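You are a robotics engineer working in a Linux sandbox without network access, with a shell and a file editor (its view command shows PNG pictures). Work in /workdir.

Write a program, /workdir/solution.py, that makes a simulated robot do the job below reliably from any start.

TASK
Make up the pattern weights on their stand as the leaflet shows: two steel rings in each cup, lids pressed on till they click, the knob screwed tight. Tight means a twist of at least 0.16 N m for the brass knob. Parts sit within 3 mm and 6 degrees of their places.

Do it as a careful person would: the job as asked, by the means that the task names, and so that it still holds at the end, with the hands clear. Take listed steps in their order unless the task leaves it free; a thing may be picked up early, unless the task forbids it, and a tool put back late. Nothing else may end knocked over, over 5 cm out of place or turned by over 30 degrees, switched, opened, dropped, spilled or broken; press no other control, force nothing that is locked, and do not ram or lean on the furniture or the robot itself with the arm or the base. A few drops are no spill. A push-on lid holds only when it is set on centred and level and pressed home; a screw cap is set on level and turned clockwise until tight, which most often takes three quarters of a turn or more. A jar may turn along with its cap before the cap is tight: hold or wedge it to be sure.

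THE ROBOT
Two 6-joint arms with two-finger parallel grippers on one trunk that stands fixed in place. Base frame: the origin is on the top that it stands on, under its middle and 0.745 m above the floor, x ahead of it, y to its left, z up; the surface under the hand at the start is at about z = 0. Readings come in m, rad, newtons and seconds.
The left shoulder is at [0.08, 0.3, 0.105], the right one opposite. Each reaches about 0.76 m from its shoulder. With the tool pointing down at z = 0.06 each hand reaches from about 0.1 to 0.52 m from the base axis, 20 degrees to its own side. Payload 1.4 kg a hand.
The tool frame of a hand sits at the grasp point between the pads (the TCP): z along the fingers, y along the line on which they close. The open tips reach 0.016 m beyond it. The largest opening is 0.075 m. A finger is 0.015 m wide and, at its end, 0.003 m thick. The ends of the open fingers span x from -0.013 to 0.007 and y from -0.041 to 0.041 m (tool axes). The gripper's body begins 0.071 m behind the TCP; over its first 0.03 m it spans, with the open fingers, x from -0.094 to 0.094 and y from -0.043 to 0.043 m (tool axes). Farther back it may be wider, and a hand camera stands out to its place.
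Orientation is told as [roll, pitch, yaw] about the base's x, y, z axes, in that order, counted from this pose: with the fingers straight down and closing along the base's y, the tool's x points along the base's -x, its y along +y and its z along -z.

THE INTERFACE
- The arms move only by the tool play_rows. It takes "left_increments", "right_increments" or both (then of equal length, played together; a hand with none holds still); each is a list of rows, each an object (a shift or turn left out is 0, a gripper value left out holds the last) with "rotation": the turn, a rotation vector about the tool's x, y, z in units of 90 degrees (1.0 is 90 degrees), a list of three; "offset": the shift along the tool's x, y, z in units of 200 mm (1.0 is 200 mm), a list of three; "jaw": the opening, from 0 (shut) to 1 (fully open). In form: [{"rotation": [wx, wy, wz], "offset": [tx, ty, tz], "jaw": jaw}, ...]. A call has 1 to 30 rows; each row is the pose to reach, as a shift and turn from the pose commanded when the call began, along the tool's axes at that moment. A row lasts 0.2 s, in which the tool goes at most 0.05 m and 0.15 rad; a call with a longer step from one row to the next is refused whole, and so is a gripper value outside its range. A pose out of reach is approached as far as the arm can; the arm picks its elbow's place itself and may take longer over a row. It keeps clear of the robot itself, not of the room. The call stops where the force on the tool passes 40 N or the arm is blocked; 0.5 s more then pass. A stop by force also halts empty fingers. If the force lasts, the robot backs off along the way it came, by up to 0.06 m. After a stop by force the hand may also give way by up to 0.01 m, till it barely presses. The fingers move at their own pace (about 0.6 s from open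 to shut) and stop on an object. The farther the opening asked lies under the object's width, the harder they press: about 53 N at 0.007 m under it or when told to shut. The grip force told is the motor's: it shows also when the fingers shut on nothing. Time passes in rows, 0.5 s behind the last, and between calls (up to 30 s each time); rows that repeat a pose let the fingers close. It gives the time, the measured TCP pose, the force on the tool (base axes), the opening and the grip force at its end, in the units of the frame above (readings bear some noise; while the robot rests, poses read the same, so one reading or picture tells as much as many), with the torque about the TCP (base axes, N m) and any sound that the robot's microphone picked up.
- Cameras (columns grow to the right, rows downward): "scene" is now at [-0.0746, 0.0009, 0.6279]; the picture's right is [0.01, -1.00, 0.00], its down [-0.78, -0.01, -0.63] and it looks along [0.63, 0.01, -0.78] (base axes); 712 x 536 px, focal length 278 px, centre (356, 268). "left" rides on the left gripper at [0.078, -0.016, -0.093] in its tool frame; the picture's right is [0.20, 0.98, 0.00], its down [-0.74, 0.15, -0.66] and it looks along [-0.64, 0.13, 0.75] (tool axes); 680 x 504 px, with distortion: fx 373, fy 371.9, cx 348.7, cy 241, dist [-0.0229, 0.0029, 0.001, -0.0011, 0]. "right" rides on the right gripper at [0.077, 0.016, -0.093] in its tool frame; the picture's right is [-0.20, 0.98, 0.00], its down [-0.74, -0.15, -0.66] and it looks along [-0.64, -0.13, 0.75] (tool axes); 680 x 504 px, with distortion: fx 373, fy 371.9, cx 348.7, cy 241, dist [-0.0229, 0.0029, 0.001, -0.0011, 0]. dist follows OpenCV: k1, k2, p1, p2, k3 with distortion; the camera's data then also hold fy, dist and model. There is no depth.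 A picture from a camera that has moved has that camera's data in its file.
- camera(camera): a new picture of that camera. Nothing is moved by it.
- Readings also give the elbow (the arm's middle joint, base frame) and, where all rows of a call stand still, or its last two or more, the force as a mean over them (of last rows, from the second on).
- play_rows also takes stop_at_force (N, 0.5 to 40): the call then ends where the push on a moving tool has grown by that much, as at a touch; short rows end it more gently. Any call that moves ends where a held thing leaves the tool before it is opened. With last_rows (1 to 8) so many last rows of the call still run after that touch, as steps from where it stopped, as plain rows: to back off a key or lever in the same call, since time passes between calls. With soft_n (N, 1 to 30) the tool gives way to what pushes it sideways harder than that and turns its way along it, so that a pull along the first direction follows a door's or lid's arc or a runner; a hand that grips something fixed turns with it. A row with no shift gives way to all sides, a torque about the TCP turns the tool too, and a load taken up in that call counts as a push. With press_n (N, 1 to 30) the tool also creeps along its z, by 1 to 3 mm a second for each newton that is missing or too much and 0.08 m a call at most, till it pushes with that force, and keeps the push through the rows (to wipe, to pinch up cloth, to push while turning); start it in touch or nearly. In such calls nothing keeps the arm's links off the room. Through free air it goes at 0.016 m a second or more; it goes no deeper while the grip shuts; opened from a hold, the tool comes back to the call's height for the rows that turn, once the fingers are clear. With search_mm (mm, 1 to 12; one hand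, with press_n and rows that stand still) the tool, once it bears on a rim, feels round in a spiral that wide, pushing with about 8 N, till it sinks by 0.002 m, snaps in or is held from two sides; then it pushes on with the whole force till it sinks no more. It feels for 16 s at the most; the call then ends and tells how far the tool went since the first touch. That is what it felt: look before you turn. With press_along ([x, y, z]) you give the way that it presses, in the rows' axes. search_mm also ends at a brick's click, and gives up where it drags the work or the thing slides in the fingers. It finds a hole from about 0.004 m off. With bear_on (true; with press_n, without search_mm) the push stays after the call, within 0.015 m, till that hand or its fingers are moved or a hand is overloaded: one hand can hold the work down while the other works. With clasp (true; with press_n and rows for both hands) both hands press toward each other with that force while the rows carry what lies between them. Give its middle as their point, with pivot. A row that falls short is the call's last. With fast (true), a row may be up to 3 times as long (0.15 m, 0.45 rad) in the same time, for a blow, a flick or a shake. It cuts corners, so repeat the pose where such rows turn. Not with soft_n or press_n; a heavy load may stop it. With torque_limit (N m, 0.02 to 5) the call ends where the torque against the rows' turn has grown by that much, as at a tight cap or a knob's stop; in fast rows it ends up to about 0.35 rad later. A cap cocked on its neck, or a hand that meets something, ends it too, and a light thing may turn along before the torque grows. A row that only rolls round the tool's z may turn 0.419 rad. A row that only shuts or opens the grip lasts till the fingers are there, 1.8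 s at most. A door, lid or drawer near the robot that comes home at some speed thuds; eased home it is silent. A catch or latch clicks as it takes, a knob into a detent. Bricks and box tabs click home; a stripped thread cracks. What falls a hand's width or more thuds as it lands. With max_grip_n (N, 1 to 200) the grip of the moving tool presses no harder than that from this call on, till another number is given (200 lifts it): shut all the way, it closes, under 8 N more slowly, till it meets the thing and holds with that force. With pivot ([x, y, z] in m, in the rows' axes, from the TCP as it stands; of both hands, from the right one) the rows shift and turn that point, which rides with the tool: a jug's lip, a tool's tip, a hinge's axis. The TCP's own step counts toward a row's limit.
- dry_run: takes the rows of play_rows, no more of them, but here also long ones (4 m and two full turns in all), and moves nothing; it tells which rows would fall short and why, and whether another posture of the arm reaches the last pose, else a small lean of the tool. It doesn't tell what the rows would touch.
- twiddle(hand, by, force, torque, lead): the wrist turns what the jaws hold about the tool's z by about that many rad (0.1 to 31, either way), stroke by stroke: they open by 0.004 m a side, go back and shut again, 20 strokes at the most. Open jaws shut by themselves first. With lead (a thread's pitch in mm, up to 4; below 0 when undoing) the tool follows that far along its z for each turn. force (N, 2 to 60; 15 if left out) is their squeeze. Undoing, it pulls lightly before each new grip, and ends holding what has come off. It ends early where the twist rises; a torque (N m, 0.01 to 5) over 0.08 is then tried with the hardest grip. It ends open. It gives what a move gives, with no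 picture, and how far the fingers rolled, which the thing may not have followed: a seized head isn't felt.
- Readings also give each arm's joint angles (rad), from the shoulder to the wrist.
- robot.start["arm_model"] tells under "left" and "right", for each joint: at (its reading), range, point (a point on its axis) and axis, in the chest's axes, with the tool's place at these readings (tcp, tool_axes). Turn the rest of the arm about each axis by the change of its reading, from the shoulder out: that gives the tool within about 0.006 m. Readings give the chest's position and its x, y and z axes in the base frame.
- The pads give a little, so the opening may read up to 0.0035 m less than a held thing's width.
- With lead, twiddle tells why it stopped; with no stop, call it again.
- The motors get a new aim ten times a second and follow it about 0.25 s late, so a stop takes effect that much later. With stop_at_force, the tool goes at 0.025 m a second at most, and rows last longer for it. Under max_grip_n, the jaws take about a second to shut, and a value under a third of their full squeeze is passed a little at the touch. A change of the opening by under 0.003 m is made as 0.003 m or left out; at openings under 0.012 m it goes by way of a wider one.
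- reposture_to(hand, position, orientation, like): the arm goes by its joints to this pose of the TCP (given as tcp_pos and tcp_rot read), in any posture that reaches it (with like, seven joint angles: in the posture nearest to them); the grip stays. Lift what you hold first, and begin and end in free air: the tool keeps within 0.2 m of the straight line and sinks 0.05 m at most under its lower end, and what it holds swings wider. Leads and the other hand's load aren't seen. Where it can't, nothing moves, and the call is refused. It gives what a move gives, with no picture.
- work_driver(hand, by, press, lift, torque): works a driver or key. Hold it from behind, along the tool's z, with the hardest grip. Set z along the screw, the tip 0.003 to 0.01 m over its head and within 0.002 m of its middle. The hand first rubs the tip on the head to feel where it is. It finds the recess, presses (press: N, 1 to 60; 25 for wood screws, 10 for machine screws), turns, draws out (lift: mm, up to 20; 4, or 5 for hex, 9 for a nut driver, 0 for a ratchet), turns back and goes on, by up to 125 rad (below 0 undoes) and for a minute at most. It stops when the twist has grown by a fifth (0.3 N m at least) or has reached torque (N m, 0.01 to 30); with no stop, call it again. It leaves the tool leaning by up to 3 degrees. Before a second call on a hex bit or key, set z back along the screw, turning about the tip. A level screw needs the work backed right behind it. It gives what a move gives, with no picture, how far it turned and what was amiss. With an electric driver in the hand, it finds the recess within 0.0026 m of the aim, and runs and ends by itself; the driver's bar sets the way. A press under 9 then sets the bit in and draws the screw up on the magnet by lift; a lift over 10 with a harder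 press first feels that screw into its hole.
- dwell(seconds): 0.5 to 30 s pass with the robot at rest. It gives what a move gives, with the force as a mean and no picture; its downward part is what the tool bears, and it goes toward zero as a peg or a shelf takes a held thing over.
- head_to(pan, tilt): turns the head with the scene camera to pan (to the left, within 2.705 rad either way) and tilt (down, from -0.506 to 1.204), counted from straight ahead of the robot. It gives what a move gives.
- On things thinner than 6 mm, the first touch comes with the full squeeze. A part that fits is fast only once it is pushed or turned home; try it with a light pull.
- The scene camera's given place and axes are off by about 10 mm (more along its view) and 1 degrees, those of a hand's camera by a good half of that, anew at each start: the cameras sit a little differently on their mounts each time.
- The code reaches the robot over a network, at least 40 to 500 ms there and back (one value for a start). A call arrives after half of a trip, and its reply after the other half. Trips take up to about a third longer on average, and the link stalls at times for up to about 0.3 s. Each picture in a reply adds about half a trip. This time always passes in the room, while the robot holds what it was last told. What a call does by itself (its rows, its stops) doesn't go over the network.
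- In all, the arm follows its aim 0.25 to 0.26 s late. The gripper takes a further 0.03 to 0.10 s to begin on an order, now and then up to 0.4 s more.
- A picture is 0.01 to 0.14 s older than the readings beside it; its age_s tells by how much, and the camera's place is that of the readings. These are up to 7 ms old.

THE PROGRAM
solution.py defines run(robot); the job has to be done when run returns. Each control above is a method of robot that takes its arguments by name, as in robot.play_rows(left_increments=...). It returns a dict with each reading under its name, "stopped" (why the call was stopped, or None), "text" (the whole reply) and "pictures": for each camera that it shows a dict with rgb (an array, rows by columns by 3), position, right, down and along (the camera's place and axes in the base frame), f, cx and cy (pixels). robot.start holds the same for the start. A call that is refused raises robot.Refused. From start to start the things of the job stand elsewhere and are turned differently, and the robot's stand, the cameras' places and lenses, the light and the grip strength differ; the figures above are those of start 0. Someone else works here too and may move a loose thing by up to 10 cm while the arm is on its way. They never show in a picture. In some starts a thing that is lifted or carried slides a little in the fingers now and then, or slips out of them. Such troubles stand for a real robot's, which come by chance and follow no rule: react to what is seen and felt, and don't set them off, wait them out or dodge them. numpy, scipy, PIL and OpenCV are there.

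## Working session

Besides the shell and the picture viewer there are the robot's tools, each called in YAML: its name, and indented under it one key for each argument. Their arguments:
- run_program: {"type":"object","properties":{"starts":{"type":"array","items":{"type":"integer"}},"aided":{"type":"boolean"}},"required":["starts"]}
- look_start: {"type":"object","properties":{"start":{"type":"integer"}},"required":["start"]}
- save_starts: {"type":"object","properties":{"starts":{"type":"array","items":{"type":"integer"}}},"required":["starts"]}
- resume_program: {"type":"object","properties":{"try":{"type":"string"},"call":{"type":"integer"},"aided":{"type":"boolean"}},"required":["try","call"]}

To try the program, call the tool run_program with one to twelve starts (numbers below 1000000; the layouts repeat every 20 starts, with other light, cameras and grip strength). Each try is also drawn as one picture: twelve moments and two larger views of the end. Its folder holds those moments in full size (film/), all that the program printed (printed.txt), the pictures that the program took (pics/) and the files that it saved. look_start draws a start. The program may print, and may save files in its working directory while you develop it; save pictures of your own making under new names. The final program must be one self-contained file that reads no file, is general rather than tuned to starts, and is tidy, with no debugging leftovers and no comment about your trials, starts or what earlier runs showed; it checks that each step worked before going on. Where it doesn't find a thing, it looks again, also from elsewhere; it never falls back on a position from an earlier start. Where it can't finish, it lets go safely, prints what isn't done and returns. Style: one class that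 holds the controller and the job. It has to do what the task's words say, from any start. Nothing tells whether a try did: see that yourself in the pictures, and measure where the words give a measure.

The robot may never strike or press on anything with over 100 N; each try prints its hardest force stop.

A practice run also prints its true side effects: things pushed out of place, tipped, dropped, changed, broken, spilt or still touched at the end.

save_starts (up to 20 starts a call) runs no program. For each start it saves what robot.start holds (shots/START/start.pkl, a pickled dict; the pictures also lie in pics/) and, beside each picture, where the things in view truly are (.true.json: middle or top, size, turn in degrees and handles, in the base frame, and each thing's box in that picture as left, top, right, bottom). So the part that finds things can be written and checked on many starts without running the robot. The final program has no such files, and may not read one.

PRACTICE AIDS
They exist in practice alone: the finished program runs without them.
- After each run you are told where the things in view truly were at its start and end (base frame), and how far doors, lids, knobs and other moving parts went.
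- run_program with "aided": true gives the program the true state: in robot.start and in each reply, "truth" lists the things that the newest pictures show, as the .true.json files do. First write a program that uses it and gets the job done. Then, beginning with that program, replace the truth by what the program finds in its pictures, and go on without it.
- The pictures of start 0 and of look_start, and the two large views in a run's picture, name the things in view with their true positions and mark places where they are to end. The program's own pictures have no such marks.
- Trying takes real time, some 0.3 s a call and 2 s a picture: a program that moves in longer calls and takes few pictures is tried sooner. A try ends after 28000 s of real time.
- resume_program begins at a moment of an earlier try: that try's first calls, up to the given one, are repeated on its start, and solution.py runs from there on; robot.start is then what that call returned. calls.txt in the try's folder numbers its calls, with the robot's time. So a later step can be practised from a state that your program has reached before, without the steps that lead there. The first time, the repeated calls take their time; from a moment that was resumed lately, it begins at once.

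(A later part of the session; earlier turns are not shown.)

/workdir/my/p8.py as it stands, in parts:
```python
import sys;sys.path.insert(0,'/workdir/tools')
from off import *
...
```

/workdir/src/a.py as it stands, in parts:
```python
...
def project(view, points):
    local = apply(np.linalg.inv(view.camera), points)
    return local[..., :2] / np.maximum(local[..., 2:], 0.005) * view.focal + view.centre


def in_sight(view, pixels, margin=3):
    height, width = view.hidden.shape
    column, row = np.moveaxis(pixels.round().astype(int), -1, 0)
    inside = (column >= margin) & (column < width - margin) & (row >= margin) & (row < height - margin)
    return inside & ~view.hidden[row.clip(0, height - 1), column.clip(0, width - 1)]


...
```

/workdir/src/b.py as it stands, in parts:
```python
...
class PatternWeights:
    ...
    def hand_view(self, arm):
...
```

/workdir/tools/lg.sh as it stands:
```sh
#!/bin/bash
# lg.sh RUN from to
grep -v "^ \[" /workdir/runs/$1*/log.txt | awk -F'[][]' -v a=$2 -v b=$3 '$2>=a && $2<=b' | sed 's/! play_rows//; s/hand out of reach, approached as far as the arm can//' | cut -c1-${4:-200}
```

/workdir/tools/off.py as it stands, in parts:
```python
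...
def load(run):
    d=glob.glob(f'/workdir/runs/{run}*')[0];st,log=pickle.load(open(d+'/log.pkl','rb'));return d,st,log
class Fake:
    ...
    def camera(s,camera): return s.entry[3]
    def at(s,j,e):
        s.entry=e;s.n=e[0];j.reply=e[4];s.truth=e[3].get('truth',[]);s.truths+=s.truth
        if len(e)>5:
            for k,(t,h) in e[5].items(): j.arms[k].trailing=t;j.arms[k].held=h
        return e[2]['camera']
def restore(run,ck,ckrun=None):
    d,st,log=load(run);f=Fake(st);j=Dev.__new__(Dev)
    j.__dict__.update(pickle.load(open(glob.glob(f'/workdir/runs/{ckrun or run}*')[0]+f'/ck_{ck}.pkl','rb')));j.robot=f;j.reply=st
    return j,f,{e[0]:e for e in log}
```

```bash
cd /workdir && for s in 15 16 18 19 7 26 29 33; do echo "== $s"; grep -A100 "knob run down" runs/047_start$s/log.txt | grep -v "~play" | sed 's/; the commanded pose is now the measured one//; s/c37.*p14/p14/' | cut -c1-150 | tail -9; done
```

```text
== 15
[577]    tighten h 5.0 tip [ -1.2  -0.4 160.9]  Tz 0.03 o 0.0268 s83:-93 p140:-9 k165:174
[581]    tighten h 48.2 tip [ -1.4   0.1 162.5]  Tz 0.01 o 0.026 s83:-93 p140:-7 k165:121
[582]    tighten h 5.0 tip [ -1.6  -0.3 162.2]  Tz 0.06 o 0.026 s83:-93 p140:-7 k165:77
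[585]    tighten h 48.1 tip [ -0.6   1.  163.7]  Tz 0.06 o 0.027 s83:-93 p140:-7 k165:26
[586]    tighten h 6.4 tip [ -1.7  -0.4 163.3]  Tz 0.38 o 0.027 s83:-93 p140:-7 k165:-12
[589]    tighten h 75.8 tip [ -1.9  -2.4 164.2]  Tz 0.31 o 0.0268 s83:-93 p140:-7 k165:-12
[590]    tighten h 51.2 tip [ -5.9  -6.8 164.4]  Tz 0.51 o 0.0258 s83:-93 p140:-7 k165:-12
[594] checkpoint knob 1651.1
[594] end 1651.1 1316.8513095378876
== 16
[593]    tighten h 40.1 tip [  0.9   2.3 161.8]  Tz 0.02 o 0.0267 s83:-92 p140:-35 k165:-133
[594]    tighten h -11.2 tip [  1.1   0.1 161.3]  Tz 0.04 o 0.0267 s83:-92 p140:-35 k165:175
[597]    tighten h 40.1 tip [  0.8   1.7 161.4]  Tz 0.06 o 0.027 s83:-92 p140:-35 k165:123
[598]    tighten h -11.1 tip [  0.9   0.2 161. ]  Tz 0.05 o 0.027 s83:-92 p140:-35 k165:71
[601]    tighten h 40.0 tip [  0.5   1.7 160.9]  Tz 0.09 o 0.027 s83:-92 p140:-35 k165:19
[602]    tighten h -9.9 tip [  0.1   0.2 160.2]  Tz 0.39 o 0.027 s83:-92 p140:-35 k165:-29
[605]    tighten h 69.5 tip [  1.8   6.2 161.2]  Tz 0.59 o 0.0267 s83:-92 p140:-35 k165:-29
[610] checkpoint knob 1657.4
[610] end 1657.4 1224.217042684555
== 18
[580]    tighten h 51.6 tip [ -0.1   1.8 163.1]  Tz 0.07 o 0.0262 s83:-53 p140:-27 k165:-87
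[581]    tighten h 0.9 tip [ -0.1   0.5 163. ]  Tz 0.05 o 0.0262 s83:-53 p140:-27 k165:-141
[584]    tighten h 51.3 tip [  0.    1.7 163.6]  Tz 0.01 o 0.0266 s83:-53 p140:-27 k165:166
[585]    tighten h 0.1 tip [  0.2   0.7 163.6]  Tz 0.04 o 0.0266 s83:-53 p140:-27 k165:115
[588]    tighten h 51.5 tip [ -0.3   1.5 163.1]  Tz 0.03 o 0.027 s83:-53 p140:-27 k165:63
[589]    tighten h 0.2 tip [ -0.1   0.6 163.2]  Tz 0.08 o 0.027 s83:-53 p140:-27 k165:11
[592]    tighten h 55.3 tip [  2.8   5.6 163.4]  Tz 0.64 o 0.0262 s83:-53 p140:-27 k165:-13
[597] checkpoint knob 1804.1
[597] end 1804.1 1275.5415544509888
== 19
[576]    tighten h -8.1 tip [  1.4  -0.9 162.3]  Tz 0.08 o 0.0259 s83:-113 p140:-30 k165:101
[579]    tighten h 42.7 tip [  1.5   0.9 161.7]  Tz 0.07 o 0.0259 s83:-113 p140:-30 k165:44
[580]    tighten h -8.1 tip [  1.4  -1.  161.2]  Tz 0.15 o 0.0259 s83:-113 p140:-30 k165:-7
[583]    tighten h 46.1 tip [  5.4   4.8 162.5]  Tz 0.41 o 0.0259 s83:-113 p140:-30 k165:-23
[584]   ! play_rows {'fast': True} stopped in row 5 (right hand): the held thing left the tool []
[588]    tighten h 71.6 tip [  1.3   3.1 162.6]  Tz 0.4 o 0.0269 s83:-113 p140:-30 k165:-23
[589]    tighten h 46.0 tip [  6.7   6.  163.3]  Tz 0.35 o 0.0256 s83:-113 p140:-30 k165:-23
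[594] checkpoint knob 1871.0
[594] end 1871.0 1215.7924361228943
== 7
[572]    tighten h 47.0 tip [ -0.3   0.1 162.6]  Tz 0.07 o 0.0268 s83:-84 p140:-27 k165:21
[573]    tighten h -4.1 tip [ -0.8  -0.5 161.9]  Tz 0.08 o 0.0268 s83:-84 p140:-27 k165:-31
[576]    tighten h 48.1 tip [  2.    2.5 162.3]  Tz 0.01 o 0.0262 s83:-84 p140:-27 k165:-64
[577]   ! play_rows {'fast': True} stopped in row 8 (right hand): the held thing left the tool []
[581]    tighten h 49.3 tip [  7.    7.8 162.9]  Tz 0.33 o 0.0258 s83:-84 p140:-27 k165:-64
[582]   ! play_rows {'fast': True} stopped in row 5 (right hand): the held thing left the tool []
[586]    tighten h 76.1 tip [  1.    4.2 162.2]  Tz 0.61 o 0.0264 s83:-84 p140:-27 k165:-64
[591] checkpoint knob 1578.6
[591] end 1578.6 1170.1819636821747
== 26
[548]    tighten h 5.3 tip [  6.5  -2.4 162.1]  Tz 0.28 o 0.0258 s83:-97 p140:-20 k165:36
[551]    tighten h 84.0 tip [ -0.    4.4 162.4]  Tz 0.18 o 0.0264 s83:-97 p140:-20 k165:36
[552]   ! play_rows {'fast': True} stopped in row 5 (right hand): the held thing left the tool []
[555]    tighten h 83.3 tip [  0.2   4.  162.1]  Tz 0.2 o 0.0266 s83:-97 p140:-20 k165:36
[556]   ! play_rows {'fast': True} stopped in row 6 (right hand): the held thing left the tool []
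[559]    tighten h 83.3 tip [  0.3   3.4 161.7]  Tz 0.2 o 0.0266 s83:-97 p140:-20 k165:36
[560]    tighten h 58.8 tip [  3.7   5.  161.8]  Tz 0.56 o 0.0262 s83:-97 p140:-20 k165:36
[564] checkpoint knob 1500.8
[564] end 1500.8 1136.1168711185455
== 29
[540]    tighten h -5.5 tip [  1.2  -1.8 161.5]  Tz 0.03 o 0.0269 s83:-98 p140:-31 k165:150
[543]    tighten h 45.7 tip [  1.2   0.6 161.9]  Tz 0.02 o 0.0271 s83:-98 p140:-31 k165:98
[544]    tighten h -5.7 tip [  1.2  -1.6 161.4]  Tz 0.09 o 0.0271 s83:-98 p140:-31 k165:47
[547]    tighten h 48.7 tip [  3.2   2.5 162.1]  Tz 0.21 o 0.0259 s83:-98 p140:-31 k165:10
[548]    tighten h 22.2 tip [  6.5   1.5 162.1]  Tz 0.22 o 0.0266 s83:-98 p140:-31 k165:9
[549]   ! play_rows {'fast': True} stopped in row 6 (right hand): the held thing left the tool []
[552]    tighten h 75.3 tip [  0.7   3.7 162.4]  Tz 0.61 o 0.0264 s83:-98 p140:-31 k165:9
[557] checkpoint knob 1476.0
[557] end 1476.0 1121.3439416885376
== 33
[666]   ! play_rows {'fast': True} stopped in row 8 (right hand): the held thing left the tool []
[670]   ! play_rows {'fast': True} stopped in row 7 (right hand): the held thing left the tool []
[674]   ! play_rows {'fast': True} stopped in row 7 (right hand): the held thing left the tool []
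[678]   ! play_rows {'fast': True} stopped in row 8 (right hand): the held thing left the tool []
[682]    tighten h 58.2 tip [  6.9   7.9 165.6]  Tz 0.32 o 0.0258 s83:-94 p140:-46 k165:-3
[683]   ! play_rows {'fast': True} stopped in row 3 (right hand): the held thing left the tool []
[687]    tighten h 83.2 tip [  1.7  -1.2 165.4]  Tz 0.17 o 0.027 s83:-94 p140:-46 k165:-3
[688]   ! play_rows {'fast': True} stopped in row 6 (right hand): the held thing left the tool []
[694] end 1844.5 1332.1262068748474
```

```bash
cd /workdir && tools/lg.sh 047_start24 500 600 220 | head -80
```

```text
[502]   inspect q 0.95/75 [ 0.3 -0.8  2.3] yaw 0.6 tilt 0.3 [('stand', 359, 72, 83, -91.0, 0)] [('ring', 359, 72, 109, -19.0, 0), ('lid', 359, 72, 121, 149.0, 0), ('pincushion', 359, 72, 140, -34.0, 0)]
[502] checkpoint pincushion 1382.7
[502]    fetch knob right [ 299.8 -320.2    5. ] 0.7 -23
[506]   hover knob q 0.73 [ 0.6 -2.3 -1.5] blend [-0.4 -1.5  0.1]
[510]   settle 3 [-0.  -0.2 -0.8]
[511]   hover knob q 0.77 [-1.   0.7  2.7] blend [ 1.  -0.4  1.2]
[511]   placed [ 298.2 -321.     7.3] minus true [ 0.2 -3. ]
[512]   settle 1 [ 0.  -0.2  0.3]
[513]   grip lag (fwd,left,up) [-1.5 -0.4 -2. ] tip z 10.3 [-0.6, -0.5, 1.3]
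[516]    {} stopped in row 6 (right hand): the held thing left the tool; the commanded pose is now the measured one []
[516]   ~play right 19 from [ 11.7 -58.7 246.8  61.3 188.   35.6] to [ 90.   33.6 120.   89.9 158.3  -2.2] off [-55.7 -66.6  91.9 -21.1  21.4  27.8]
[516]    MOUNT FAILED None 0.0 [('stand', 359, 72, 83, -91.0, 0), ('ring', 360, 71, 32, -80.0, 0), ('cup', 360, 71, 37, 150.0, 0), ('ring', 359, 71, 40, -65.0, 0), ('lid', 360, 71, 52, 150.0, 0), ('ring', 360, 72, 67, -3
[519]    seek knob [ 358.1 -225.9  129.6] 1 [ 288. -194.   16.]
[521]  parts 
[523]  parts 
[527]  parts knob:0.75
[529]  parts 
[531]    fetch knob right [ 277.2 -181.1    4.2] 0.7 20
[534]   hover knob q 0.32 [ 7.7 -3.8 -2.6] blend [ 4.  -3.8  1.1]
[534]    TAKE FAILED 0.0421
[537]    seek knob [ 277.2 -181.1    4.2] 1 [ 288. -194.   16.]
[540]  parts 
[542]  parts 
[546]  parts 
[548]  parts 
[553]  parts 
[555]  parts 
[559]  parts 
[561]  parts 
[566]  parts 
[569]  parts 
[572]  parts 
[574]  parts 
[577]  parts 
[580]  parts 
[584]  parts knob:0.75
[586]  parts 
[588]    fetch knob right [ 277.4 -179.6    4.2] 0.7 56
[592]   hover knob q 0.50 [ 3.6 -2.3  0.6] blend [ 3.3 -2.   0.3]
[592]    TAKE FAILED 0.0421
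[595]    seek knob [ 277.4 -179.6    4.2] 1 [ 288. -194.   16.]
[597]  parts 
[599]  parts 
```

```bash
cd /workdir && ls runs/047_start24 | tr '\n' ' ' | cut -c1-2500; cat tools/ov.py; tools/lg.sh 047_start24 640 900 200 | grep -v parts | head -60
```

```text
calls.txt ck_124.pkl ck_155.pkl ck_196.pkl ck_227.pkl ck_263.pkl ck_294.pkl ck_333.pkl ck_364.pkl ck_398.pkl ck_432.pkl ck_469.pkl ck_48.pkl ck_502.pkl ck_90.pkl film film.png log.pkl log.txt o010.jpg o013.jpg o015.jpg o017.jpg o019.jpg o022.jpg o025.jpg o029.jpg o031.jpg o034.jpg o037.jpg o040.jpg o043.jpg o046.jpg o059.jpg o064.jpg o074l.jpg o074r.jpg o079l.jpg o079r.jpg o090i.jpg o095.jpg o099.jpg o112l.jpg o112r.jpg o124i.jpg o128.jpg o133.jpg o144l.jpg o144r.jpg o155i.jpg o161.jpg o164.jpg o176l.jpg o176r.jpg o187i.jpg o201.jpg o205.jpg o214l.jpg o214r.jpg o227i.jpg o232.jpg o237.jpg o249l.jpg o249r.jpg o263i.jpg o266.jpg o271.jpg o282l.jpg o282r.jpg o294i.jpg o299.jpg o303.jpg o315l.jpg o315r.jpg o326i.jpg o337.jpg o342.jpg o352l.jpg o352r.jpg o364i.jpg o369.jpg o374.jpg o384l.jpg o384r.jpg o398i.jpg o402.jpg o407.jpg o418l.jpg o418r.jpg o432i.jpg o438.jpg o443.jpg o453l.jpg o453r.jpg o463i.jpg o474.jpg o479.jpg o488l.jpg o488r.jpg o502i.jpg o506.jpg o511.jpg o534.jpg o592.jpg o648.jpg o705.jpg o709.jpg o721l.jpg o721r.jpg o748l.jpg o748r.jpg o770.jpg o773.jpg o784l.jpg o784r.jpg o789l.jpg o789r.jpg o835.jpg o839.jpg o850l.jpg o850r.jpg o876l.jpg o876r.jpg o881l.jpg o881r.jpg o909.jpg o912.jpg pics printed.txt solution.py 
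import sys,glob,cv2,numpy as np
d=glob.glob(f'/workdir/runs/{sys.argv[1]}*')[0];cols=int(sys.argv[2]);w=int(sys.argv[3]);ims=[]
for a in sys.argv[4:]:
    for f in sorted(glob.glob(f'{d}/{a}*.jpg')+glob.glob(f'{d}/{a}*.png')):
        im=cv2.imread(f)
        if '/pics/' in f and 'scene' not in f: im=im[::-1,::-1]
        im=cv2.resize(im,(w,w*504//680),interpolation=cv2.INTER_AREA);cv2.putText(im,f.split('/')[-1][:-4],(5,15),0,.5,(0,255,255),1);ims.append(im)
while len(ims)%cols: ims.append(ims[0]*0)
cv2.imwrite('/workdir/my/t.png',np.vstack([np.hstack(ims[i:i+cols]) for i in range(0,len(ims),cols)]))
[644]    fetch knob right [ 276.8 -180.6    4. ] 0.7 -8
[648]   hover knob q 0.54 [ 1.2 -4.5  2.8] blend [ 1.9 -4.3  1.2]
[648]    TAKE FAILED 0.0421
[651]    seek knob [ 276.8 -180.6    4. ] 1 [ 288. -194.   16.]
[701]    fetch knob right [ 277.4 -180.8    4.1] 0.7 84
[705]   hover knob q 0.66 [-1.2  0.1  2. ] blend [-0.8  1.1  0.4]
[708]   settle 2 [ 0.1 -0.3  0.7]
[709]   hover knob q 0.45 [-0.3  0.3  3.8] blend [0.2 2.2 2.2]
[709]   placed [ 276.5 -179.6    4.6] minus true [0.5 5.4]
[710]   grip lag (fwd,left,up) [-1.5  0.7 -1.4] tip z 8.2 [0.1, -0.1, 0.1]
[719]   settle 2 [ 1.6  0.9 -1.7]
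[721]   view right q 0.56/34 0.76/42 d [ 0.4  4.2 11.5] stand [ 1.8 -0.3  1.7] tilt 2.5
[721]   view left q 0.14/14 0.93/108 d [-1.3  0.4  9.1] stand [ 0.1 -0.9  0.5] tilt 0.0
[721]    MOUNT FAILED None 0.0273 [('stand', 359, 72, 83, -91.0, 0), ('cup', 360, 71, 37, 150.0, 0), ('lid', 360, 71, 52, 150.0, 0), ('cup', 360, 72, 72, 150.0, 0), ('lid', 360, 72, 86, -150.0, 0), ('
[746]   settle 2 [ 1.2 -0.2 -1. ]
[748]   view right q 0.65/34 0.76/41 d [-3.  -0.7 13.8] stand [3.7 1.6 0.7] tilt 6.2
[748]   view left q 0.00/0 0.91/88 d [-358.3  -72.7 -163.9] stand [-1.3  0.5 -1.1] tilt 0.0
[748]   aim [-0.5  1.6 12.9] bias [ 2.4 -0.4  0.8] in_hand [ 4.   0.3 18.7] true [('stand', 359, 72, 83, -91.0, 0)] [('knob', 352, 66, 189, -39.0, 91)]
[751]   settle 3 [ 1.1 -0.  -2.3]
[752]   lower True lag [ 0.8  0.7 10.6] tip z 169.1 [1.0, 1.7, 2.2]
[754]    set h 51.0 tip [  1.9  -1.8 169. ] hh 2.7 Tz -0.01 o 0.0268 s83:-91 c37:150 c72:150 c106:150 p140:-34 k180:-41
[755]    back h 74.5 tip [  4.   -2.  168.6] hh 2.3 Tz -0.04 o 0.0268 s83:-91 c37:150 c72:150 c106:150 p140:-34 k180:-18
[756]    turned h 10.5 tip [  0.7   1.5 168.1] hh 1.8 Tz 0.03 o 0.0268 s83:-91 c37:150 c72:150 c106:150 p140:-34 k179:-81
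[757]    pulled h 11.2 tip [ -0.6   1.1 168.8] hh 2.4 Tz 0.04 o 0.0268 s83:-91 c37:150 c72:150 c106:150 p140:-34 k180:-81
[757]    MOUNT FAILED 0.8926252615380073 0.0268 [('stand', 359, 72, 83, -91.0, 0), ('cup', 360, 71, 37, 150.0, 0), ('lid', 360, 71, 52, 150.0, 0), ('cup', 360, 72, 72, 150.0, 0), ('lid', 360, 72, 86, 
[765]    put down [ 276.5 -179.6    4.6] [-2.1 -0.3 -0.7]
[767]    fetch knob right [ 274.4 -179.9    4. ] 0.7 84
[770]   hover knob q 0.69 [2.5 2.8 0.8] blend [2.2 2.2 1. ]
[772]   settle 1 [ 0.5 -0.5  0.2]
[773]   hover knob q 0.38 [-0.5  0.2  3.2] blend [-0.1  1.8  1.8]
[773]   placed [ 276.8 -177.4    5. ] minus true [0.8 6.6]
[774]   grip lag (fwd,left,up) [-0.   0.5 -1.2] tip z 8.8 [-0.1, -0.1, 2.0]
[782]   settle 2 [-0.3  0.3 -1.6]
[784]   view right q 0.59/34 0.69/42 d [-3.   1.3 11.7] stand [2.9 2.4 0.9] tilt 4.0
[784]   view left q 0.83/12 0.94/83 d [-0.7 -5.7 12.5] stand [-1.2  0.8 -1.1] tilt 0.3
[784]   aim [-0.5 -5.6 12.3] bias [ 0.1  5.9 -1.9] in_hand [ 8.   0.  18.8] true [('stand', 359, 72, 83, -91.0, 0)] [('knob', 351, 66, 189, -40.0, 90)]
[787]   settle 3 [ 1.2 -1.  -1.4]
[789]   view right q 0.65/34 0.72/43 d [-3.2  5.  12.8] stand [3.9 1.7 0.7] tilt 16.6
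[789]   view left q 1.00/11 0.94/84 d [ 0.8  1.6 12. ] stand [-0.9  0.8 -1. ] tilt 16.6
[789]   aim [-4.6  3.2 13.8] bias [ 7.   3.6 -1.3] in_hand [ 3.9  0.3 17.3] true [('stand', 359, 72, 83, -91.0, 0)] [('knob', 352, 71, 187, -40.0, 90)]
[789]   settle 0 [-7.6 -0.6  0.1]
[789]    MOUNT FAILED None 0.0273 [('stand', 359, 72, 83, -91.0, 0), ('cup', 360, 71, 37, 150.0, 0), ('lid', 360, 71, 52, 150.0, 0), ('cup', 360, 72, 72, 150.0, 0), ('lid', 360, 72, 86, -150.0, 0), ('
[813]    MOUNT FAILED None 0.0273 [('stand', 359, 72, 83, -91.0, 0), ('cup', 360, 71, 37, 150.0, 0), ('lid', 360, 71, 52, 150.0, 0), ('cup', 360, 72, 72, 150.0, 0), ('lid', 360, 72, 86, -150.0, 0), ('
[826]    MOUNT FAILED None 0.0273 [('stand', 359, 72, 83, -91.0, 0), ('cup', 360, 71, 37, 150.0, 0), ('lid', 360, 71, 52, 150.0, 0), ('cup', 360, 72, 72, 150.0, 0), ('lid', 360, 72, 86, -150.0, 0), ('
[830]    {'stop_at_force': 8} stopped in row 6 (right hand): the force on the tool changed by as much as was asked; the commanded pose now lies on the row's line, as far along as the tool got []
[830]    put down [ 276.8 -177.4    5. ] [-1.6  1.7 -1. ]
[832]    fetch knob right [ 275.2 -175.7    4.1] 0.7 85
[835]   hover knob q 0.77 [-1.6  0.7  0.9] blend [-1.4  1.   0.3]
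[838]   settle 2 [-0.6  0.5 -0.8]
[839]   hover knob q 0.59 [ 1.  -0.9  0.7] blend [ 1.1 -0.1  0.2]
[839]   placed [ 274.2 -175.     4.8] minus true [1.2 6. ]
[840]   grip lag (fwd,left,up) [-1.8  0.8 -1.9] tip z 7.9 [0.1, -0.8, 0.9]
[848]   settle 2 [-0.4 -0.8  0.8]
[850]   view right q 0.57/35 0.73/41 d [-3.  -0.1 13.9] stand [2.5 2.2 1.1] tilt 3.4
[850]   view left q 0.40/10 0.88/84 d [ 0.1 -4.3 13.4] stand [-1.6  0.8 -0.8] tilt 0.2
[850]    MOUNT FAILED None 0.0273 [('stand', 359, 72, 83, -91.0, 0), ('cup', 360, 71, 37, 150.0, 0), ('lid', 360, 71, 52, 150.0, 0), ('cup', 360, 72, 72, 150.0, 0), ('lid', 360, 72, 86, -150.0, 0), ('
[874]   settle 2 [-0.3 -0.8 -1.2]
[876]   view right q 0.62/37 0.83/41 d [-3.  -4.  15.5] stand [2.7 1.8 0.9] tilt 15.8
[876]   view left q 0.00/0 0.93/87 d [-358.1  -72.8 -164.2] stand [-1.4  1.  -0.8] tilt 0.0
[876]   aim [ 0.4 -0.9 14.3] bias [1.8 0.6 0.7] in_hand [ 2.8 -1.6 17.7] true [('stand', 359, 72, 83, -91.0, 0)] [('knob', 351, 64, 189, -41.0, 90)]
```

```bash
cd /workdir && cat runs/047_start24/printed.txt | head -20; sed -n 510,520p runs/047_start24/calls.txt | cut -c1-250; grep -l "left the tool" runs/*/log.txt | while read f; do grep -H "left the tool" $f | grep -v "fast': True" | grep -v max_grip | cut -c1-130; done
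```

```text
Not done: knob (the knob would not go onto the rod).
510 1407.8 s play_rows
511 1408.1 s camera
512 1413.4 s play_rows
513 1415.6 s play_rows
514 1417.8 s play_rows
515 1419.8 s play_rows
516 1421.9 s play_rows
517 1423.8 s play_rows
518 1427.6 s play_rows
519 1427.9 s camera
520 1433.8 s play_rows
runs/025_start17/log.txt:[525]   ! play_rows {} stopped in row 1 (right hand): the held thing left the tool; the commanded pose is
runs/031_start17/log.txt:[631]   ! play_rows {} stopped in row 5 (right hand): the held thing left the tool; the commanded pose is
runs/031_start17/log.txt:[637]   ! play_rows {} stopped in row 5 (right hand): the held thing left the tool; the commanded pose is
runs/031_start17/log.txt:[643]   ! play_rows {} stopped in row 5 (right hand): the held thing left the tool; the commanded pose is
runs/037_start2/log.txt:[88]   ! play_rows {} stopped in row 5 (right hand): the held thing left the tool; the commanded pose is n
runs/039_start2/log.txt:[222]   ! play_rows {} stopped in row 6 (right hand): the held thing left the tool; the commanded pose is 
runs/039_start6/log.txt:[376]   ! play_rows {} stopped in row 5 (right hand): the held thing left the tool; the commanded pose is 
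runs/044_start6/log.txt:[349]   ! play_rows {} stopped in row 5 (right hand): the held thing left the tool; the commanded pose is 
runs/045_start14/log.txt:[183]   ! play_rows {} stopped in row 5 (left hand): the held thing left the tool; the commanded pose is 
runs/045_start14/log.txt:[271]   ! play_rows {} stopped in row 5 (right hand): the held thing left the tool; the commanded pose is
runs/045_start7/log.txt:[90]   ! play_rows {} stopped in row 5 (right hand): the held thing left the tool; the commanded pose is n
runs/046_start16/log.txt:[133]   ! play_rows {} stopped in row 5 (right hand): the held thing left the tool; the commanded pose is
runs/047_start24/log.txt:[516]   ! play_rows {} stopped in row 6 (right hand): the held thing left the tool; the commanded pose is
runs/047_start33/log.txt:[444]   ! play_rows {} stopped in row 6 (right hand): the held thing left the tool; the commanded pose is
runs/047_start7/log.txt:[487]   ! play_rows {} stopped in row 5 (right hand): the held thing left the tool; the commanded pose is 
```

```bash
cd /workdir && python3 tools/ov.py 047_start24 2 680 o511 o534 o648 o705 && for r in runs/04[3-7]_*; do echo -n "$r: "; grep -c "TAKE FAILED" $r/log.txt; done | tr '\n' ' '
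```

```text
runs/043_start6: 0 runs/044_start0: 0 runs/044_start1: 0 runs/044_start13: 1 runs/044_start2: 0 runs/044_start3: 0 runs/044_start4: 0 runs/044_start5: 0 runs/044_start6: 1 runs/045_start0: 0 runs/045_start10: 0 runs/045_start11: 0 runs/045_start12: 1 runs/045_start14: 2 runs/045_start3: 1 runs/045_start7: 1 runs/045_start8: 0 runs/046_start15: 0 runs/046_start16: 2 runs/046_start19: 0 runs/046_start7: 0 runs/047_start15: 1 runs/047_start16: 1 runs/047_start17: 0 runs/047_start18: 0 runs/047_start19: 0 runs/047_start24: 3 runs/047_start26: 0 runs/047_start29: 0 runs/047_start33: 2 runs/047_start7: 1 
```

View /workdir/my/t.png

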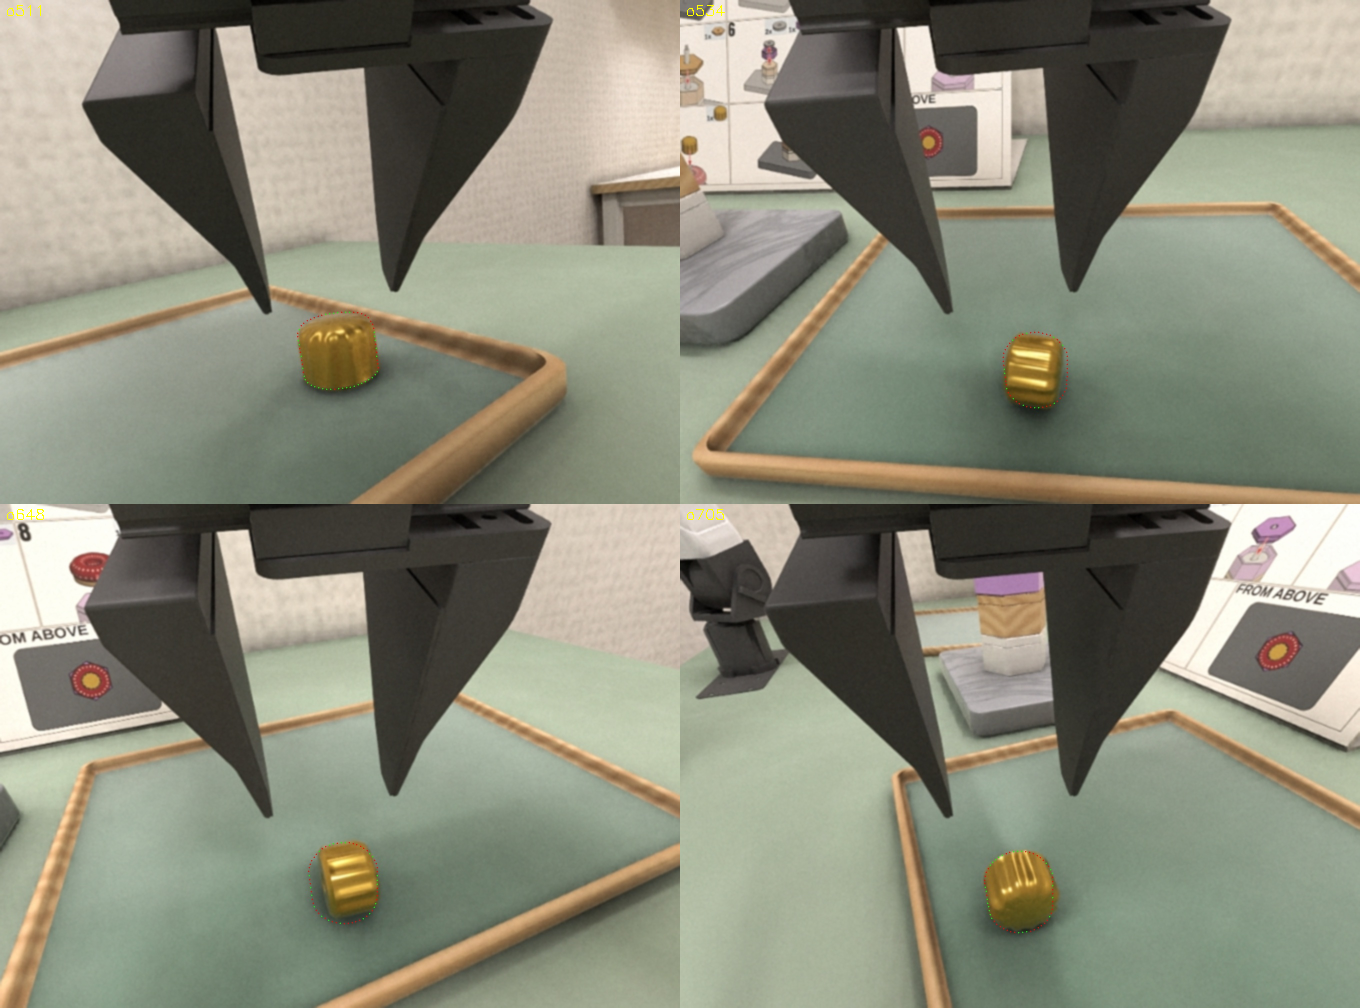

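```bash
cd /workdir && for e in 037_start2:88 039_start2:222 039_start6:376 044_start6:349 045_start14:183 045_start14:271 045_start7:90 046_start16:133 047_start33:444 047_start7:487; do r=${e%:*}; c=${e#*:}; echo "== $e"; tools/lg.sh $r $((c-4)) $((c+22)) 150 | grep -E "placed|left the|FAILED|seek|fetch|heard" | sed 's/; the commanded pose is now the measured one//' | cut -c1-120; done; grep -H "thud" runs/04*/log.txt | cut -c1-200
```

```text
== 037_start2:88
[88]    {} stopped in row 5 (right hand): the held thing left the tool []
[88]    TAKE FAILED 0.0232
[94]    seek ring [ 293.3 -104.9    6.5] [[ 284. -122.   16.]
[101]    fetch ring right [ 279.5 -174.6    4. ] 0.7 30
== 039_start2:222
[218]   placed [ 304.5 -134.3    5.7] minus true [ 1.5 -0.3]
[222]    {} stopped in row 6 (right hand): the held thing left the tool []
[222]    TAKE FAILED 0.0186
[226]    seek ring [ 304.5 -134.3    5.7] 25 [ 294. -150.   16.] [284. -14.  16.] [378.  -8.  16.]
[231]    fetch ring right [ 372.6 -195.     3.3] 0.7 19
[240]   placed [ 372.3 -196.3    4.9] minus true [ 0.3 -1.3]
== 039_start6:376
[373]   placed [ 215.1 -336.7    5.7] minus true [ 4.1 -1.7]
[376]    {} stopped in row 5 (right hand): the held thing left the tool []
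[376]    TAKE FAILED 0.0
[380]    seek ring [ 215.1 -336.7    5.7] 25 [ 208. -324.   16.] [ 212. -486.   16.] [  64. -210.   16.]
[385]    fetch ring right [ 229.3 -263.6    3.6] 0.7 -34
[394]   placed [ 226.4 -265.7    5.6] minus true [ 3.4 -1.7]
== 044_start6:349
[346]   placed [ 215.2 -337.1    5.8] minus true [ 4.2 -2.1]
[349]    {} stopped in row 5 (right hand): the held thing left the tool []
[349]    TAKE FAILED 0.0052
[354]    seek ring [ 215.2 -337.1    5.8] 22 [ 206. -324.   16.] [ 208. -482.   16.] [  66. -210.   16.]
[360]    fetch ring right [ 229.3 -262.8    3.5] 0.7 -33
[368]   placed [ 227.  -266.7    5.2] minus true [ 4.  -2.7]
== 045_start14:183
[180]   placed [264.4 355.2   5.2] minus true [-1.6  2.2]
[183]    {} stopped in row 5 (left hand): the held thing left the tool []
[183]    TAKE FAILED 0.0222
[187]    seek wooden cup [264.4 355.2   5.2] 1 [262. 350.  16.]
[194]    fetch wooden cup left [262.8 349.6   5.4] 0.76 -60
[203]   placed [265.3 349.2   4.6] minus true [0.3 2.2]
== 045_start14:271
[267]   placed [ 274.4 -222.2    6.5] minus true [ 0.4 -2.2]
[271]    {} stopped in row 5 (right hand): the held thing left the tool []
[271]    TAKE FAILED 0.0035
[275]    seek ring [ 274.4 -222.2    6.5] 28 [ 260. -216.   16.] [ 298. -104.   16.] [386. -78.  16.]
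[280]    fetch ring right [ 270.5 -224.5    5.4] 0.7 56
[286]   placed [ 269.  -225.5    6.9] minus true [-1.  -2.5]
== 045_start7:90
[87]   placed [ 299.2 -196.9    6. ] minus true [-0.8 -0.9]
[90]    {} stopped in row 5 (right hand): the held thing left the tool []
[90]    TAKE FAILED 0.0
[94]    seek ring [ 299.2 -196.9    6. ] 20 [ 282. -208.   16.] [ 310. -100.   16.] [402. -92.  16.]
[99]    fetch ring right [ 305.9 -341.5    2.7] 0.7 -19
[108]   placed [ 302.9 -342.1    5. ] minus true [-0.1 -2.1]
== 046_start16:133
[133]    {} stopped in row 5 (right hand): the held thing left the tool []
[133]    TAKE FAILED 0.0084
[137]    seek ring [ 318.4 -229.2    5.7] 31 [ 314. -226.   16.] [ 346. -122.   16.] [ 444. -124.   16.]
[142]    fetch ring right [ 301.4 -372.     5.3] 0.76 -26
[148]   placed [ 300.1 -372.     5.8] minus true [-3.9 -2. ]
== 047_start33:444
[440]   placed [ 386.5 -214.9    6. ] minus true [-0.5 -2.9]
[444]    {} stopped in row 6 (right hand): the held thing left the tool []
[444]    TAKE FAILED 0.0
[448]    seek ring [ 386.5 -214.9    6. ] 22 [ 388. -220.   16.] [526. -56.  16.] [518.  14.  16.]
[455]    fetch ring right [ 384.3 -214.     2.9] 0.7 -31
[462]   placed [ 383.3 -214.9    4.3] minus true [ 1.3 -2.9]
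== 047_start7:487
[484]   placed [ 305.2 -410.5    4. ] minus true [ 1.2 -2.5]
[487]    {} stopped in row 5 (right hand): the held thing left the tool []
[487]    TAKE FAILED 0.0
[491]    seek knob [ 305.2 -410.5    4. ] 1 [ 288. -414.   16.]
[496]    fetch knob right [ 303.5 -412.1    3.7] 0.7 3
[502]   placed [ 304.4 -411.4    5.4] minus true [ 1.4 -2.4]
runs/047_start19/log.txt:[71]   ! play_rows {} None ['heard: thud']
```

```bash
cd /workdir && grep -l torque_limit runs/*/solution.py | tr '\n' ' '; grep -h "torque_limit" runs/*/log.txt | cut -c1-260 | head -12; ls runs | head -60 | tr '\n' ' '
```

```text
runs/033_start17/solution.py [496]   ! play_rows {'torque_limit': 0.25} stopped in row 4 (right hand): the torque grew by the amount asked; the commanded pose is now the measured one []
[499]   ! play_rows {'torque_limit': 0.25} stopped in row 4 (right hand): the torque grew by the amount asked; the commanded pose is now the measured one []
[502]   ! play_rows {'torque_limit': 0.25} stopped in row 5 (right hand): the torque grew by the amount asked; the commanded pose is now the measured one []
002_start1 003_start17 004_start17 005_start17 006_start1 006_start3 007_start17 008_start6 010_start17 011_start17 012_start17 013_start17 014_start17 015_start17 016_start17 017_start17 018_start17 019_start17 020_start17 021_start17 022_start17 023_start17 024_start17 025_start17 026_start17 027_start17 028_start17 029_start17 030_start17 031_start17 032_start17 033_start17 034_start17 035_start17 036_start17 037_start13 037_start2 037_start6 038_start13 039_start13 039_start2 039_start6 039_start9 040_start6 041_start9 042_start9 043_start6 044_start0 044_start1 044_start13 044_start2 044_start3 044_start4 044_start5 044_start6 045_start0 045_start10 045_start11 045_start12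 045_start14 
```

```bash
cd /workdir && tools/lg.sh 033_start17 480 520 190; grep -n -B12 -A10 "torque_limit" runs/033_start17/solution.py | cut -c1-160 | head -70
```

```text
[489]    grip h 108.3 tip [  1.3   0.5 161. ]  Tz -0.03 o 0.0272 s83:-78 c37:163 c72:163 c108:163 p143:-21 k166:16
[490]    stroke h 8.2 tip [  2.8  -1.2 160.6]  Tz 0.07 o 0.0272 s83:-78 c37:163 c72:163 c108:163 p143:-21 k165:-85
[492]    grip h 108.0 tip [  1.    0.5 160.5]  Tz 0.0 o 0.0272 s83:-78 c37:163 c72:163 c108:163 p143:-21 k165:-85
[493]    stroke h 9.3 tip [  4.4  -0.5 159.8]  Tz 0.12 o 0.0264 s83:-78 c37:161 c72:161 c108:160 p143:-26 k165:-173
[495]    grip h 108.2 tip [  1.4   0.  161.5]  Tz 0.02 o 0.0268 s83:-78 c37:161 c72:161 c108:160 p143:-26 k165:-173
[496]    {'torque_limit': 0.25} stopped in row 4 (right hand): the torque grew by the amount asked; the commanded pose is now the measured one []
[496]    stroke h 101.7 tip [  1.1  -0.1 161.3]  Tz -0.1 o 0.0264 s83:-78 c37:160 c72:160 c108:160 p143:-27 k165:174
[498]    grip h 108.3 tip [  1.2   0.2 161.7]  Tz -0.04 o 0.0264 s83:-78 c37:160 c72:160 c108:160 p143:-27 k165:174
[499]    {'torque_limit': 0.25} stopped in row 4 (right hand): the torque grew by the amount asked; the commanded pose is now the measured one []
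[499]    stroke h 99.4 tip [  1.3  -0.  161.3]  Tz -0.09 o 0.0264 s83:-78 c37:160 c72:160 c108:160 p143:-27 k165:170
[501]    grip h 109.3 tip [  1.3   0.3 162. ]  Tz -0.05 o 0.0268 s83:-78 c37:160 c72:160 c108:160 p143:-27 k165:170
[502]    {'torque_limit': 0.25} stopped in row 5 (right hand): the torque grew by the amount asked; the commanded pose is now the measured one []
[502]    stroke h 94.8 tip [  1.5  -0.7 162.1]  Tz -0.1 o 0.026 s83:-78 c37:160 c72:160 c108:160 p143:-27 k165:166
[503]    open h 95.4 tip [  1.6  -0.7 162.4]  Tz -0.01 o 0.042 s83:-78 c37:160 c72:160 c108:160 p143:-27 k165:166
[503] end 1568.0 79.02563643455505
1733-    if s.stand: return
1734-    PatternWeights.calibrate(s);s.report();s.checkpoint('calibrated')
1735-Dev.calibrate=_calibrate
1736-def _settle(s,arm,T,*a):
1737-    n=s.robot.n;r=PatternWeights.settle(s,arm,T,*a);s.say('  settle',s.robot.n-n,(s.tool(arm)-T)[:3,3]*1e3);return r
1738-Dev.settle=_settle
1739-Dev.fit_stand=PatternWeights.fit_stand
1740-def experiment(j):
1741-    arm=j.arms['right'];grip_at=partial(j.tip_pose,j.stud,.7)
1742-    low,high=j.stroke_range(arm,grip_at)
1743-    for k in range(5):
1744-        j.wind_back(arm,grip_at,high);j.set_jaw(arm,0,max_grip_n=45);j.debug('knob',arm,'grip')
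1745:        j.circle(arm,grip_at,low,.14,torque_limit=.25);j.debug('knob',arm,'stroke')
1746-    j.set_jaw(arm,.042);j.debug('knob',arm,'open')
1747-RESUME=(487,'gASVBRQAAAAAAAB9lCiMBGFybXOUfZQojARsZWZ0lIwFdHlwZXOUjA9TaW1wbGVOYW1lc3BhY2WUk5QpUpR9lCiMBHNpZGWUaAOMBm1pcnJvcpRK/////4wGZXJyb3JzlIwWbnVtcHkuX2
```

```bash
cd /workdir && cat tools/off.py; python3 - <<'E'
import pickle
s,l=pickle.load(open('/workdir/runs/047_start24/log.pkl','rb'))
print([(e[0],e[2]['camera'][0]) for e in l if e[0]>500][:80])
for e in l:
    if e[0] in(527,534,592,648,705): print(e[0],[ (t['centre'],t['yaw'],t['tilt'],t.get('size')) for t in e[3]['truth'] if 'knob' in t['name']])
E
```

```text
import sys,pickle,glob,os,time; sys.path.insert(0,'/workdir')
import importlib,solution
from solution import *
def load(run):
    d=glob.glob(f'/workdir/runs/{run}*')[0];st,log=pickle.load(open(d+'/log.pkl','rb'));return d,st,log
class Fake:
    def __init__(s,st): s.start=st;s.Refused=Exception;s.n=0;s.truths=list(st.get('truth',[]));s.truth=s.truths;s.quiet=False
    def say(s,*a):
        if not s.quiet: print(f'[{s.n}]',*a)
    def camera(s,camera): return s.entry[3]
    def at(s,j,e):
        s.entry=e;s.n=e[0];j.reply=e[4];s.truth=e[3].get('truth',[]);s.truths+=s.truth
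        if len(e)>5:
            for k,(t,h) in e[5].items(): j.arms[k].trailing=t;j.arms[k].held=h
        return e[2]['camera']
def restore(run,ck,ckrun=None):
    d,st,log=load(run);f=Fake(st);j=Dev.__new__(Dev)
    j.__dict__.update(pickle.load(open(glob.glob(f'/workdir/runs/{ckrun or run}*')[0]+f'/ck_{ck}.pkl','rb')));j.robot=f;j.reply=st
    return j,f,{e[0]:e for e in log}
[(502, 'r'), (506, 'r'), (511, 'r'), (519, 's'), (521, 'r'), (523, 'r'), (527, 'r'), (529, 'r'), (534, 'r'), (537, 's'), (540, 'r'), (542, 'r'), (546, 'r'), (548, 'r'), (553, 'r'), (555, 'r'), (559, 'r'), (561, 'r'), (566, 'r'), (569, 'r'), (572, 'r'), (574, 'r'), (577, 'l'), (580, 'l'), (584, 'r'), (586, 'r'), (592, 'r'), (595, 's'), (597, 'r'), (599, 'r'), (603, 'r'), (605, 'r'), (608, 'r'), (610, 'r'), (615, 'r'), (617, 'r'), (621, 'r'), (624, 'r'), (627, 'r'), (629, 'r'), (633, 'l'), (636, 'l'), (640, 'r'), (642, 'r'), (648, 'r'), (651, 's'), (653, 'r'), (656, 'r'), (659, 'r'), (661, 'r'), (664, 'r'), (666, 'r'), (669, 'r'), (671, 'r'), (676, 'r'), (679, 'r'), (684, 'r'), (686, 'r'), (690, 'l'), (693, 'l'), (697, 'r'), (700, 'r'), (705, 'r'), (709, 'r'), (720, 'r'), (721, 'l'), (728, 's'), (730, 'l'), (733, 's'), (736, 'l'), (738, 'l'), (747, 'r'), (748, 'l'), (762, 's'), (770, 'r'), (773, 'r'), (783, 'r'), (784, 'l'), (788, 'r'), (789, 'l')]
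527 [([0.276, -0.185, 0.018], -7.0, 90, [0.028, 0.027, 0.02])]
534 [([0.276, -0.185, 0.018], -7.0, 90, [0.028, 0.027, 0.02])]
592 [([0.276, -0.185, 0.018], -7.0, 90, [0.028, 0.027, 0.02])]
648 [([0.276, -0.185, 0.018], -7.0, 90, [0.028, 0.027, 0.02])]
705 [([0.276, -0.185, 0.018], -7.0, 90, [0.028, 0.027, 0.02])]
```

```bash
cd /workdir && mkdir -p my && cat > my/knobcrop.py <<'E'
import sys;sys.path.insert(0,'/workdir/tools')
from off import *
j,f,L=restore('047_start24',502)
ims=[]
for n in sorted(L):
    if n<505 or n>712: continue
    side=f.at(j,L[n])
    if side=='scene': continue
    v=j.hand_view(j.arms[side]);c=np.array([.276,-.185,.018]) if n>515 else np.array([.298,-.318,.015])
    d=np.linalg.norm(c-v.camera[:3,3]);u=project(v,c[None])
    if d>.3 or not in_sight(v,u,25)[0]: continue
    r=int(.024/d*372*1.15);x,y=u[0].round().astype(int)
    im=cv2.getRectSubPix(v.image,(2*r,2*r),(float(x),float(y)))[::-1,::-1,::-1].astype(np.uint8)
    im=cv2.resize(im,(220,220),interpolation=cv2.INTER_CUBIC);az=np.degrees(np.arctan2(*(v.camera[:3,3]-c)[1::-1]))
    cv2.putText(im,'%d az%d'%(n,az),(3,14),0,.5,(0,255,255),1);ims.append(im)
ims=ims[:24]
while len(ims)%6: ims.append(ims[0]*0)
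cv2.imwrite('my/t.png',np.vstack([np.hstack(ims[i:i+6]) for i in range(0,len(ims),6)]))
E
python3 my/knobcrop.py
```

```text
(no output)
```

View /workdir/my/t.png

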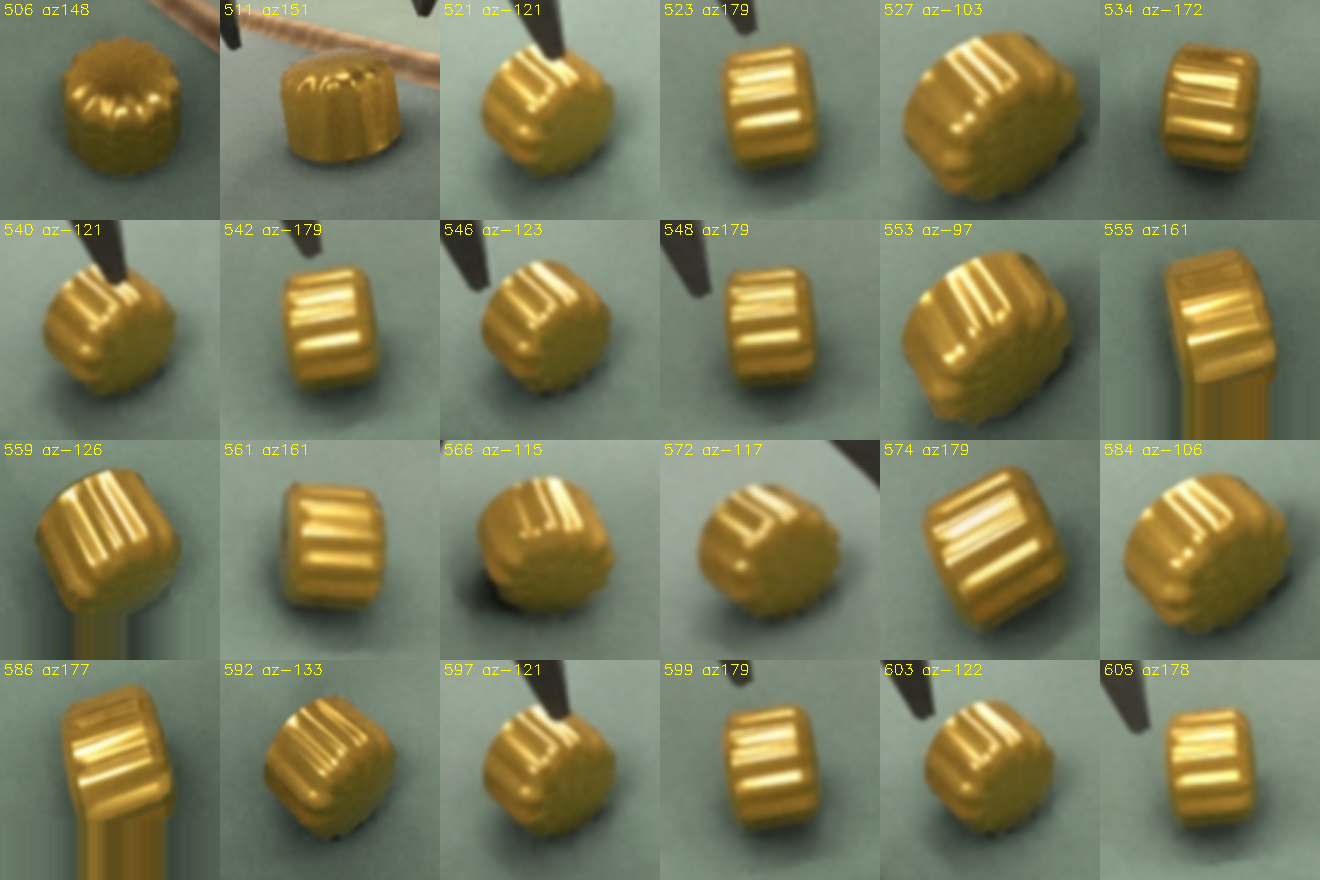

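```bash
cd /workdir && cat > my/knobcrop2.py <<'E'
import sys;sys.path.insert(0,'/workdir/tools')
from off import *
j,f,L=restore('047_start24',502)
ims=[]
for n in sorted(L):
    if n<575: continue
    side=f.at(j,L[n])
    if side=='scene': continue
    k=[t for t in L[n][3]['truth'] if 'knob' in t['name']]
    if not k or (side=='right' and n<712): continue
    v=j.hand_view(j.arms[side]);c=np.array(k[0]['centre'])
    d=np.linalg.norm(c-v.camera[:3,3]);u=project(v,c[None])
    r=int(.024/d*372*1.15);x,y=u[0].round().astype(int)
    im=cv2.getRectSubPix(v.image,(2*r,2*r),(float(x),float(y)))[::-1,::-1,::-1].astype(np.uint8)
    im=cv2.resize(im,(220,220),interpolation=cv2.INTER_CUBIC);az=np.degrees(np.arctan2(*(v.camera[:3,3]-c)[1::-1]))
    cv2.putText(im,'%d%s az%d d%d'%(n,side[0],az,d*1e3),(3,14),0,.5,(0,255,255),1);ims.append(im)
ims=ims[:18]
while len(ims)%6: ims.append(ims[0]*0)
cv2.imwrite('my/t.png',np.vstack([np.hstack(ims[i:i+6]) for i in range(0,len(ims),6)]))
E
python3 my/knobcrop2.py
```

```text
(no output)
```

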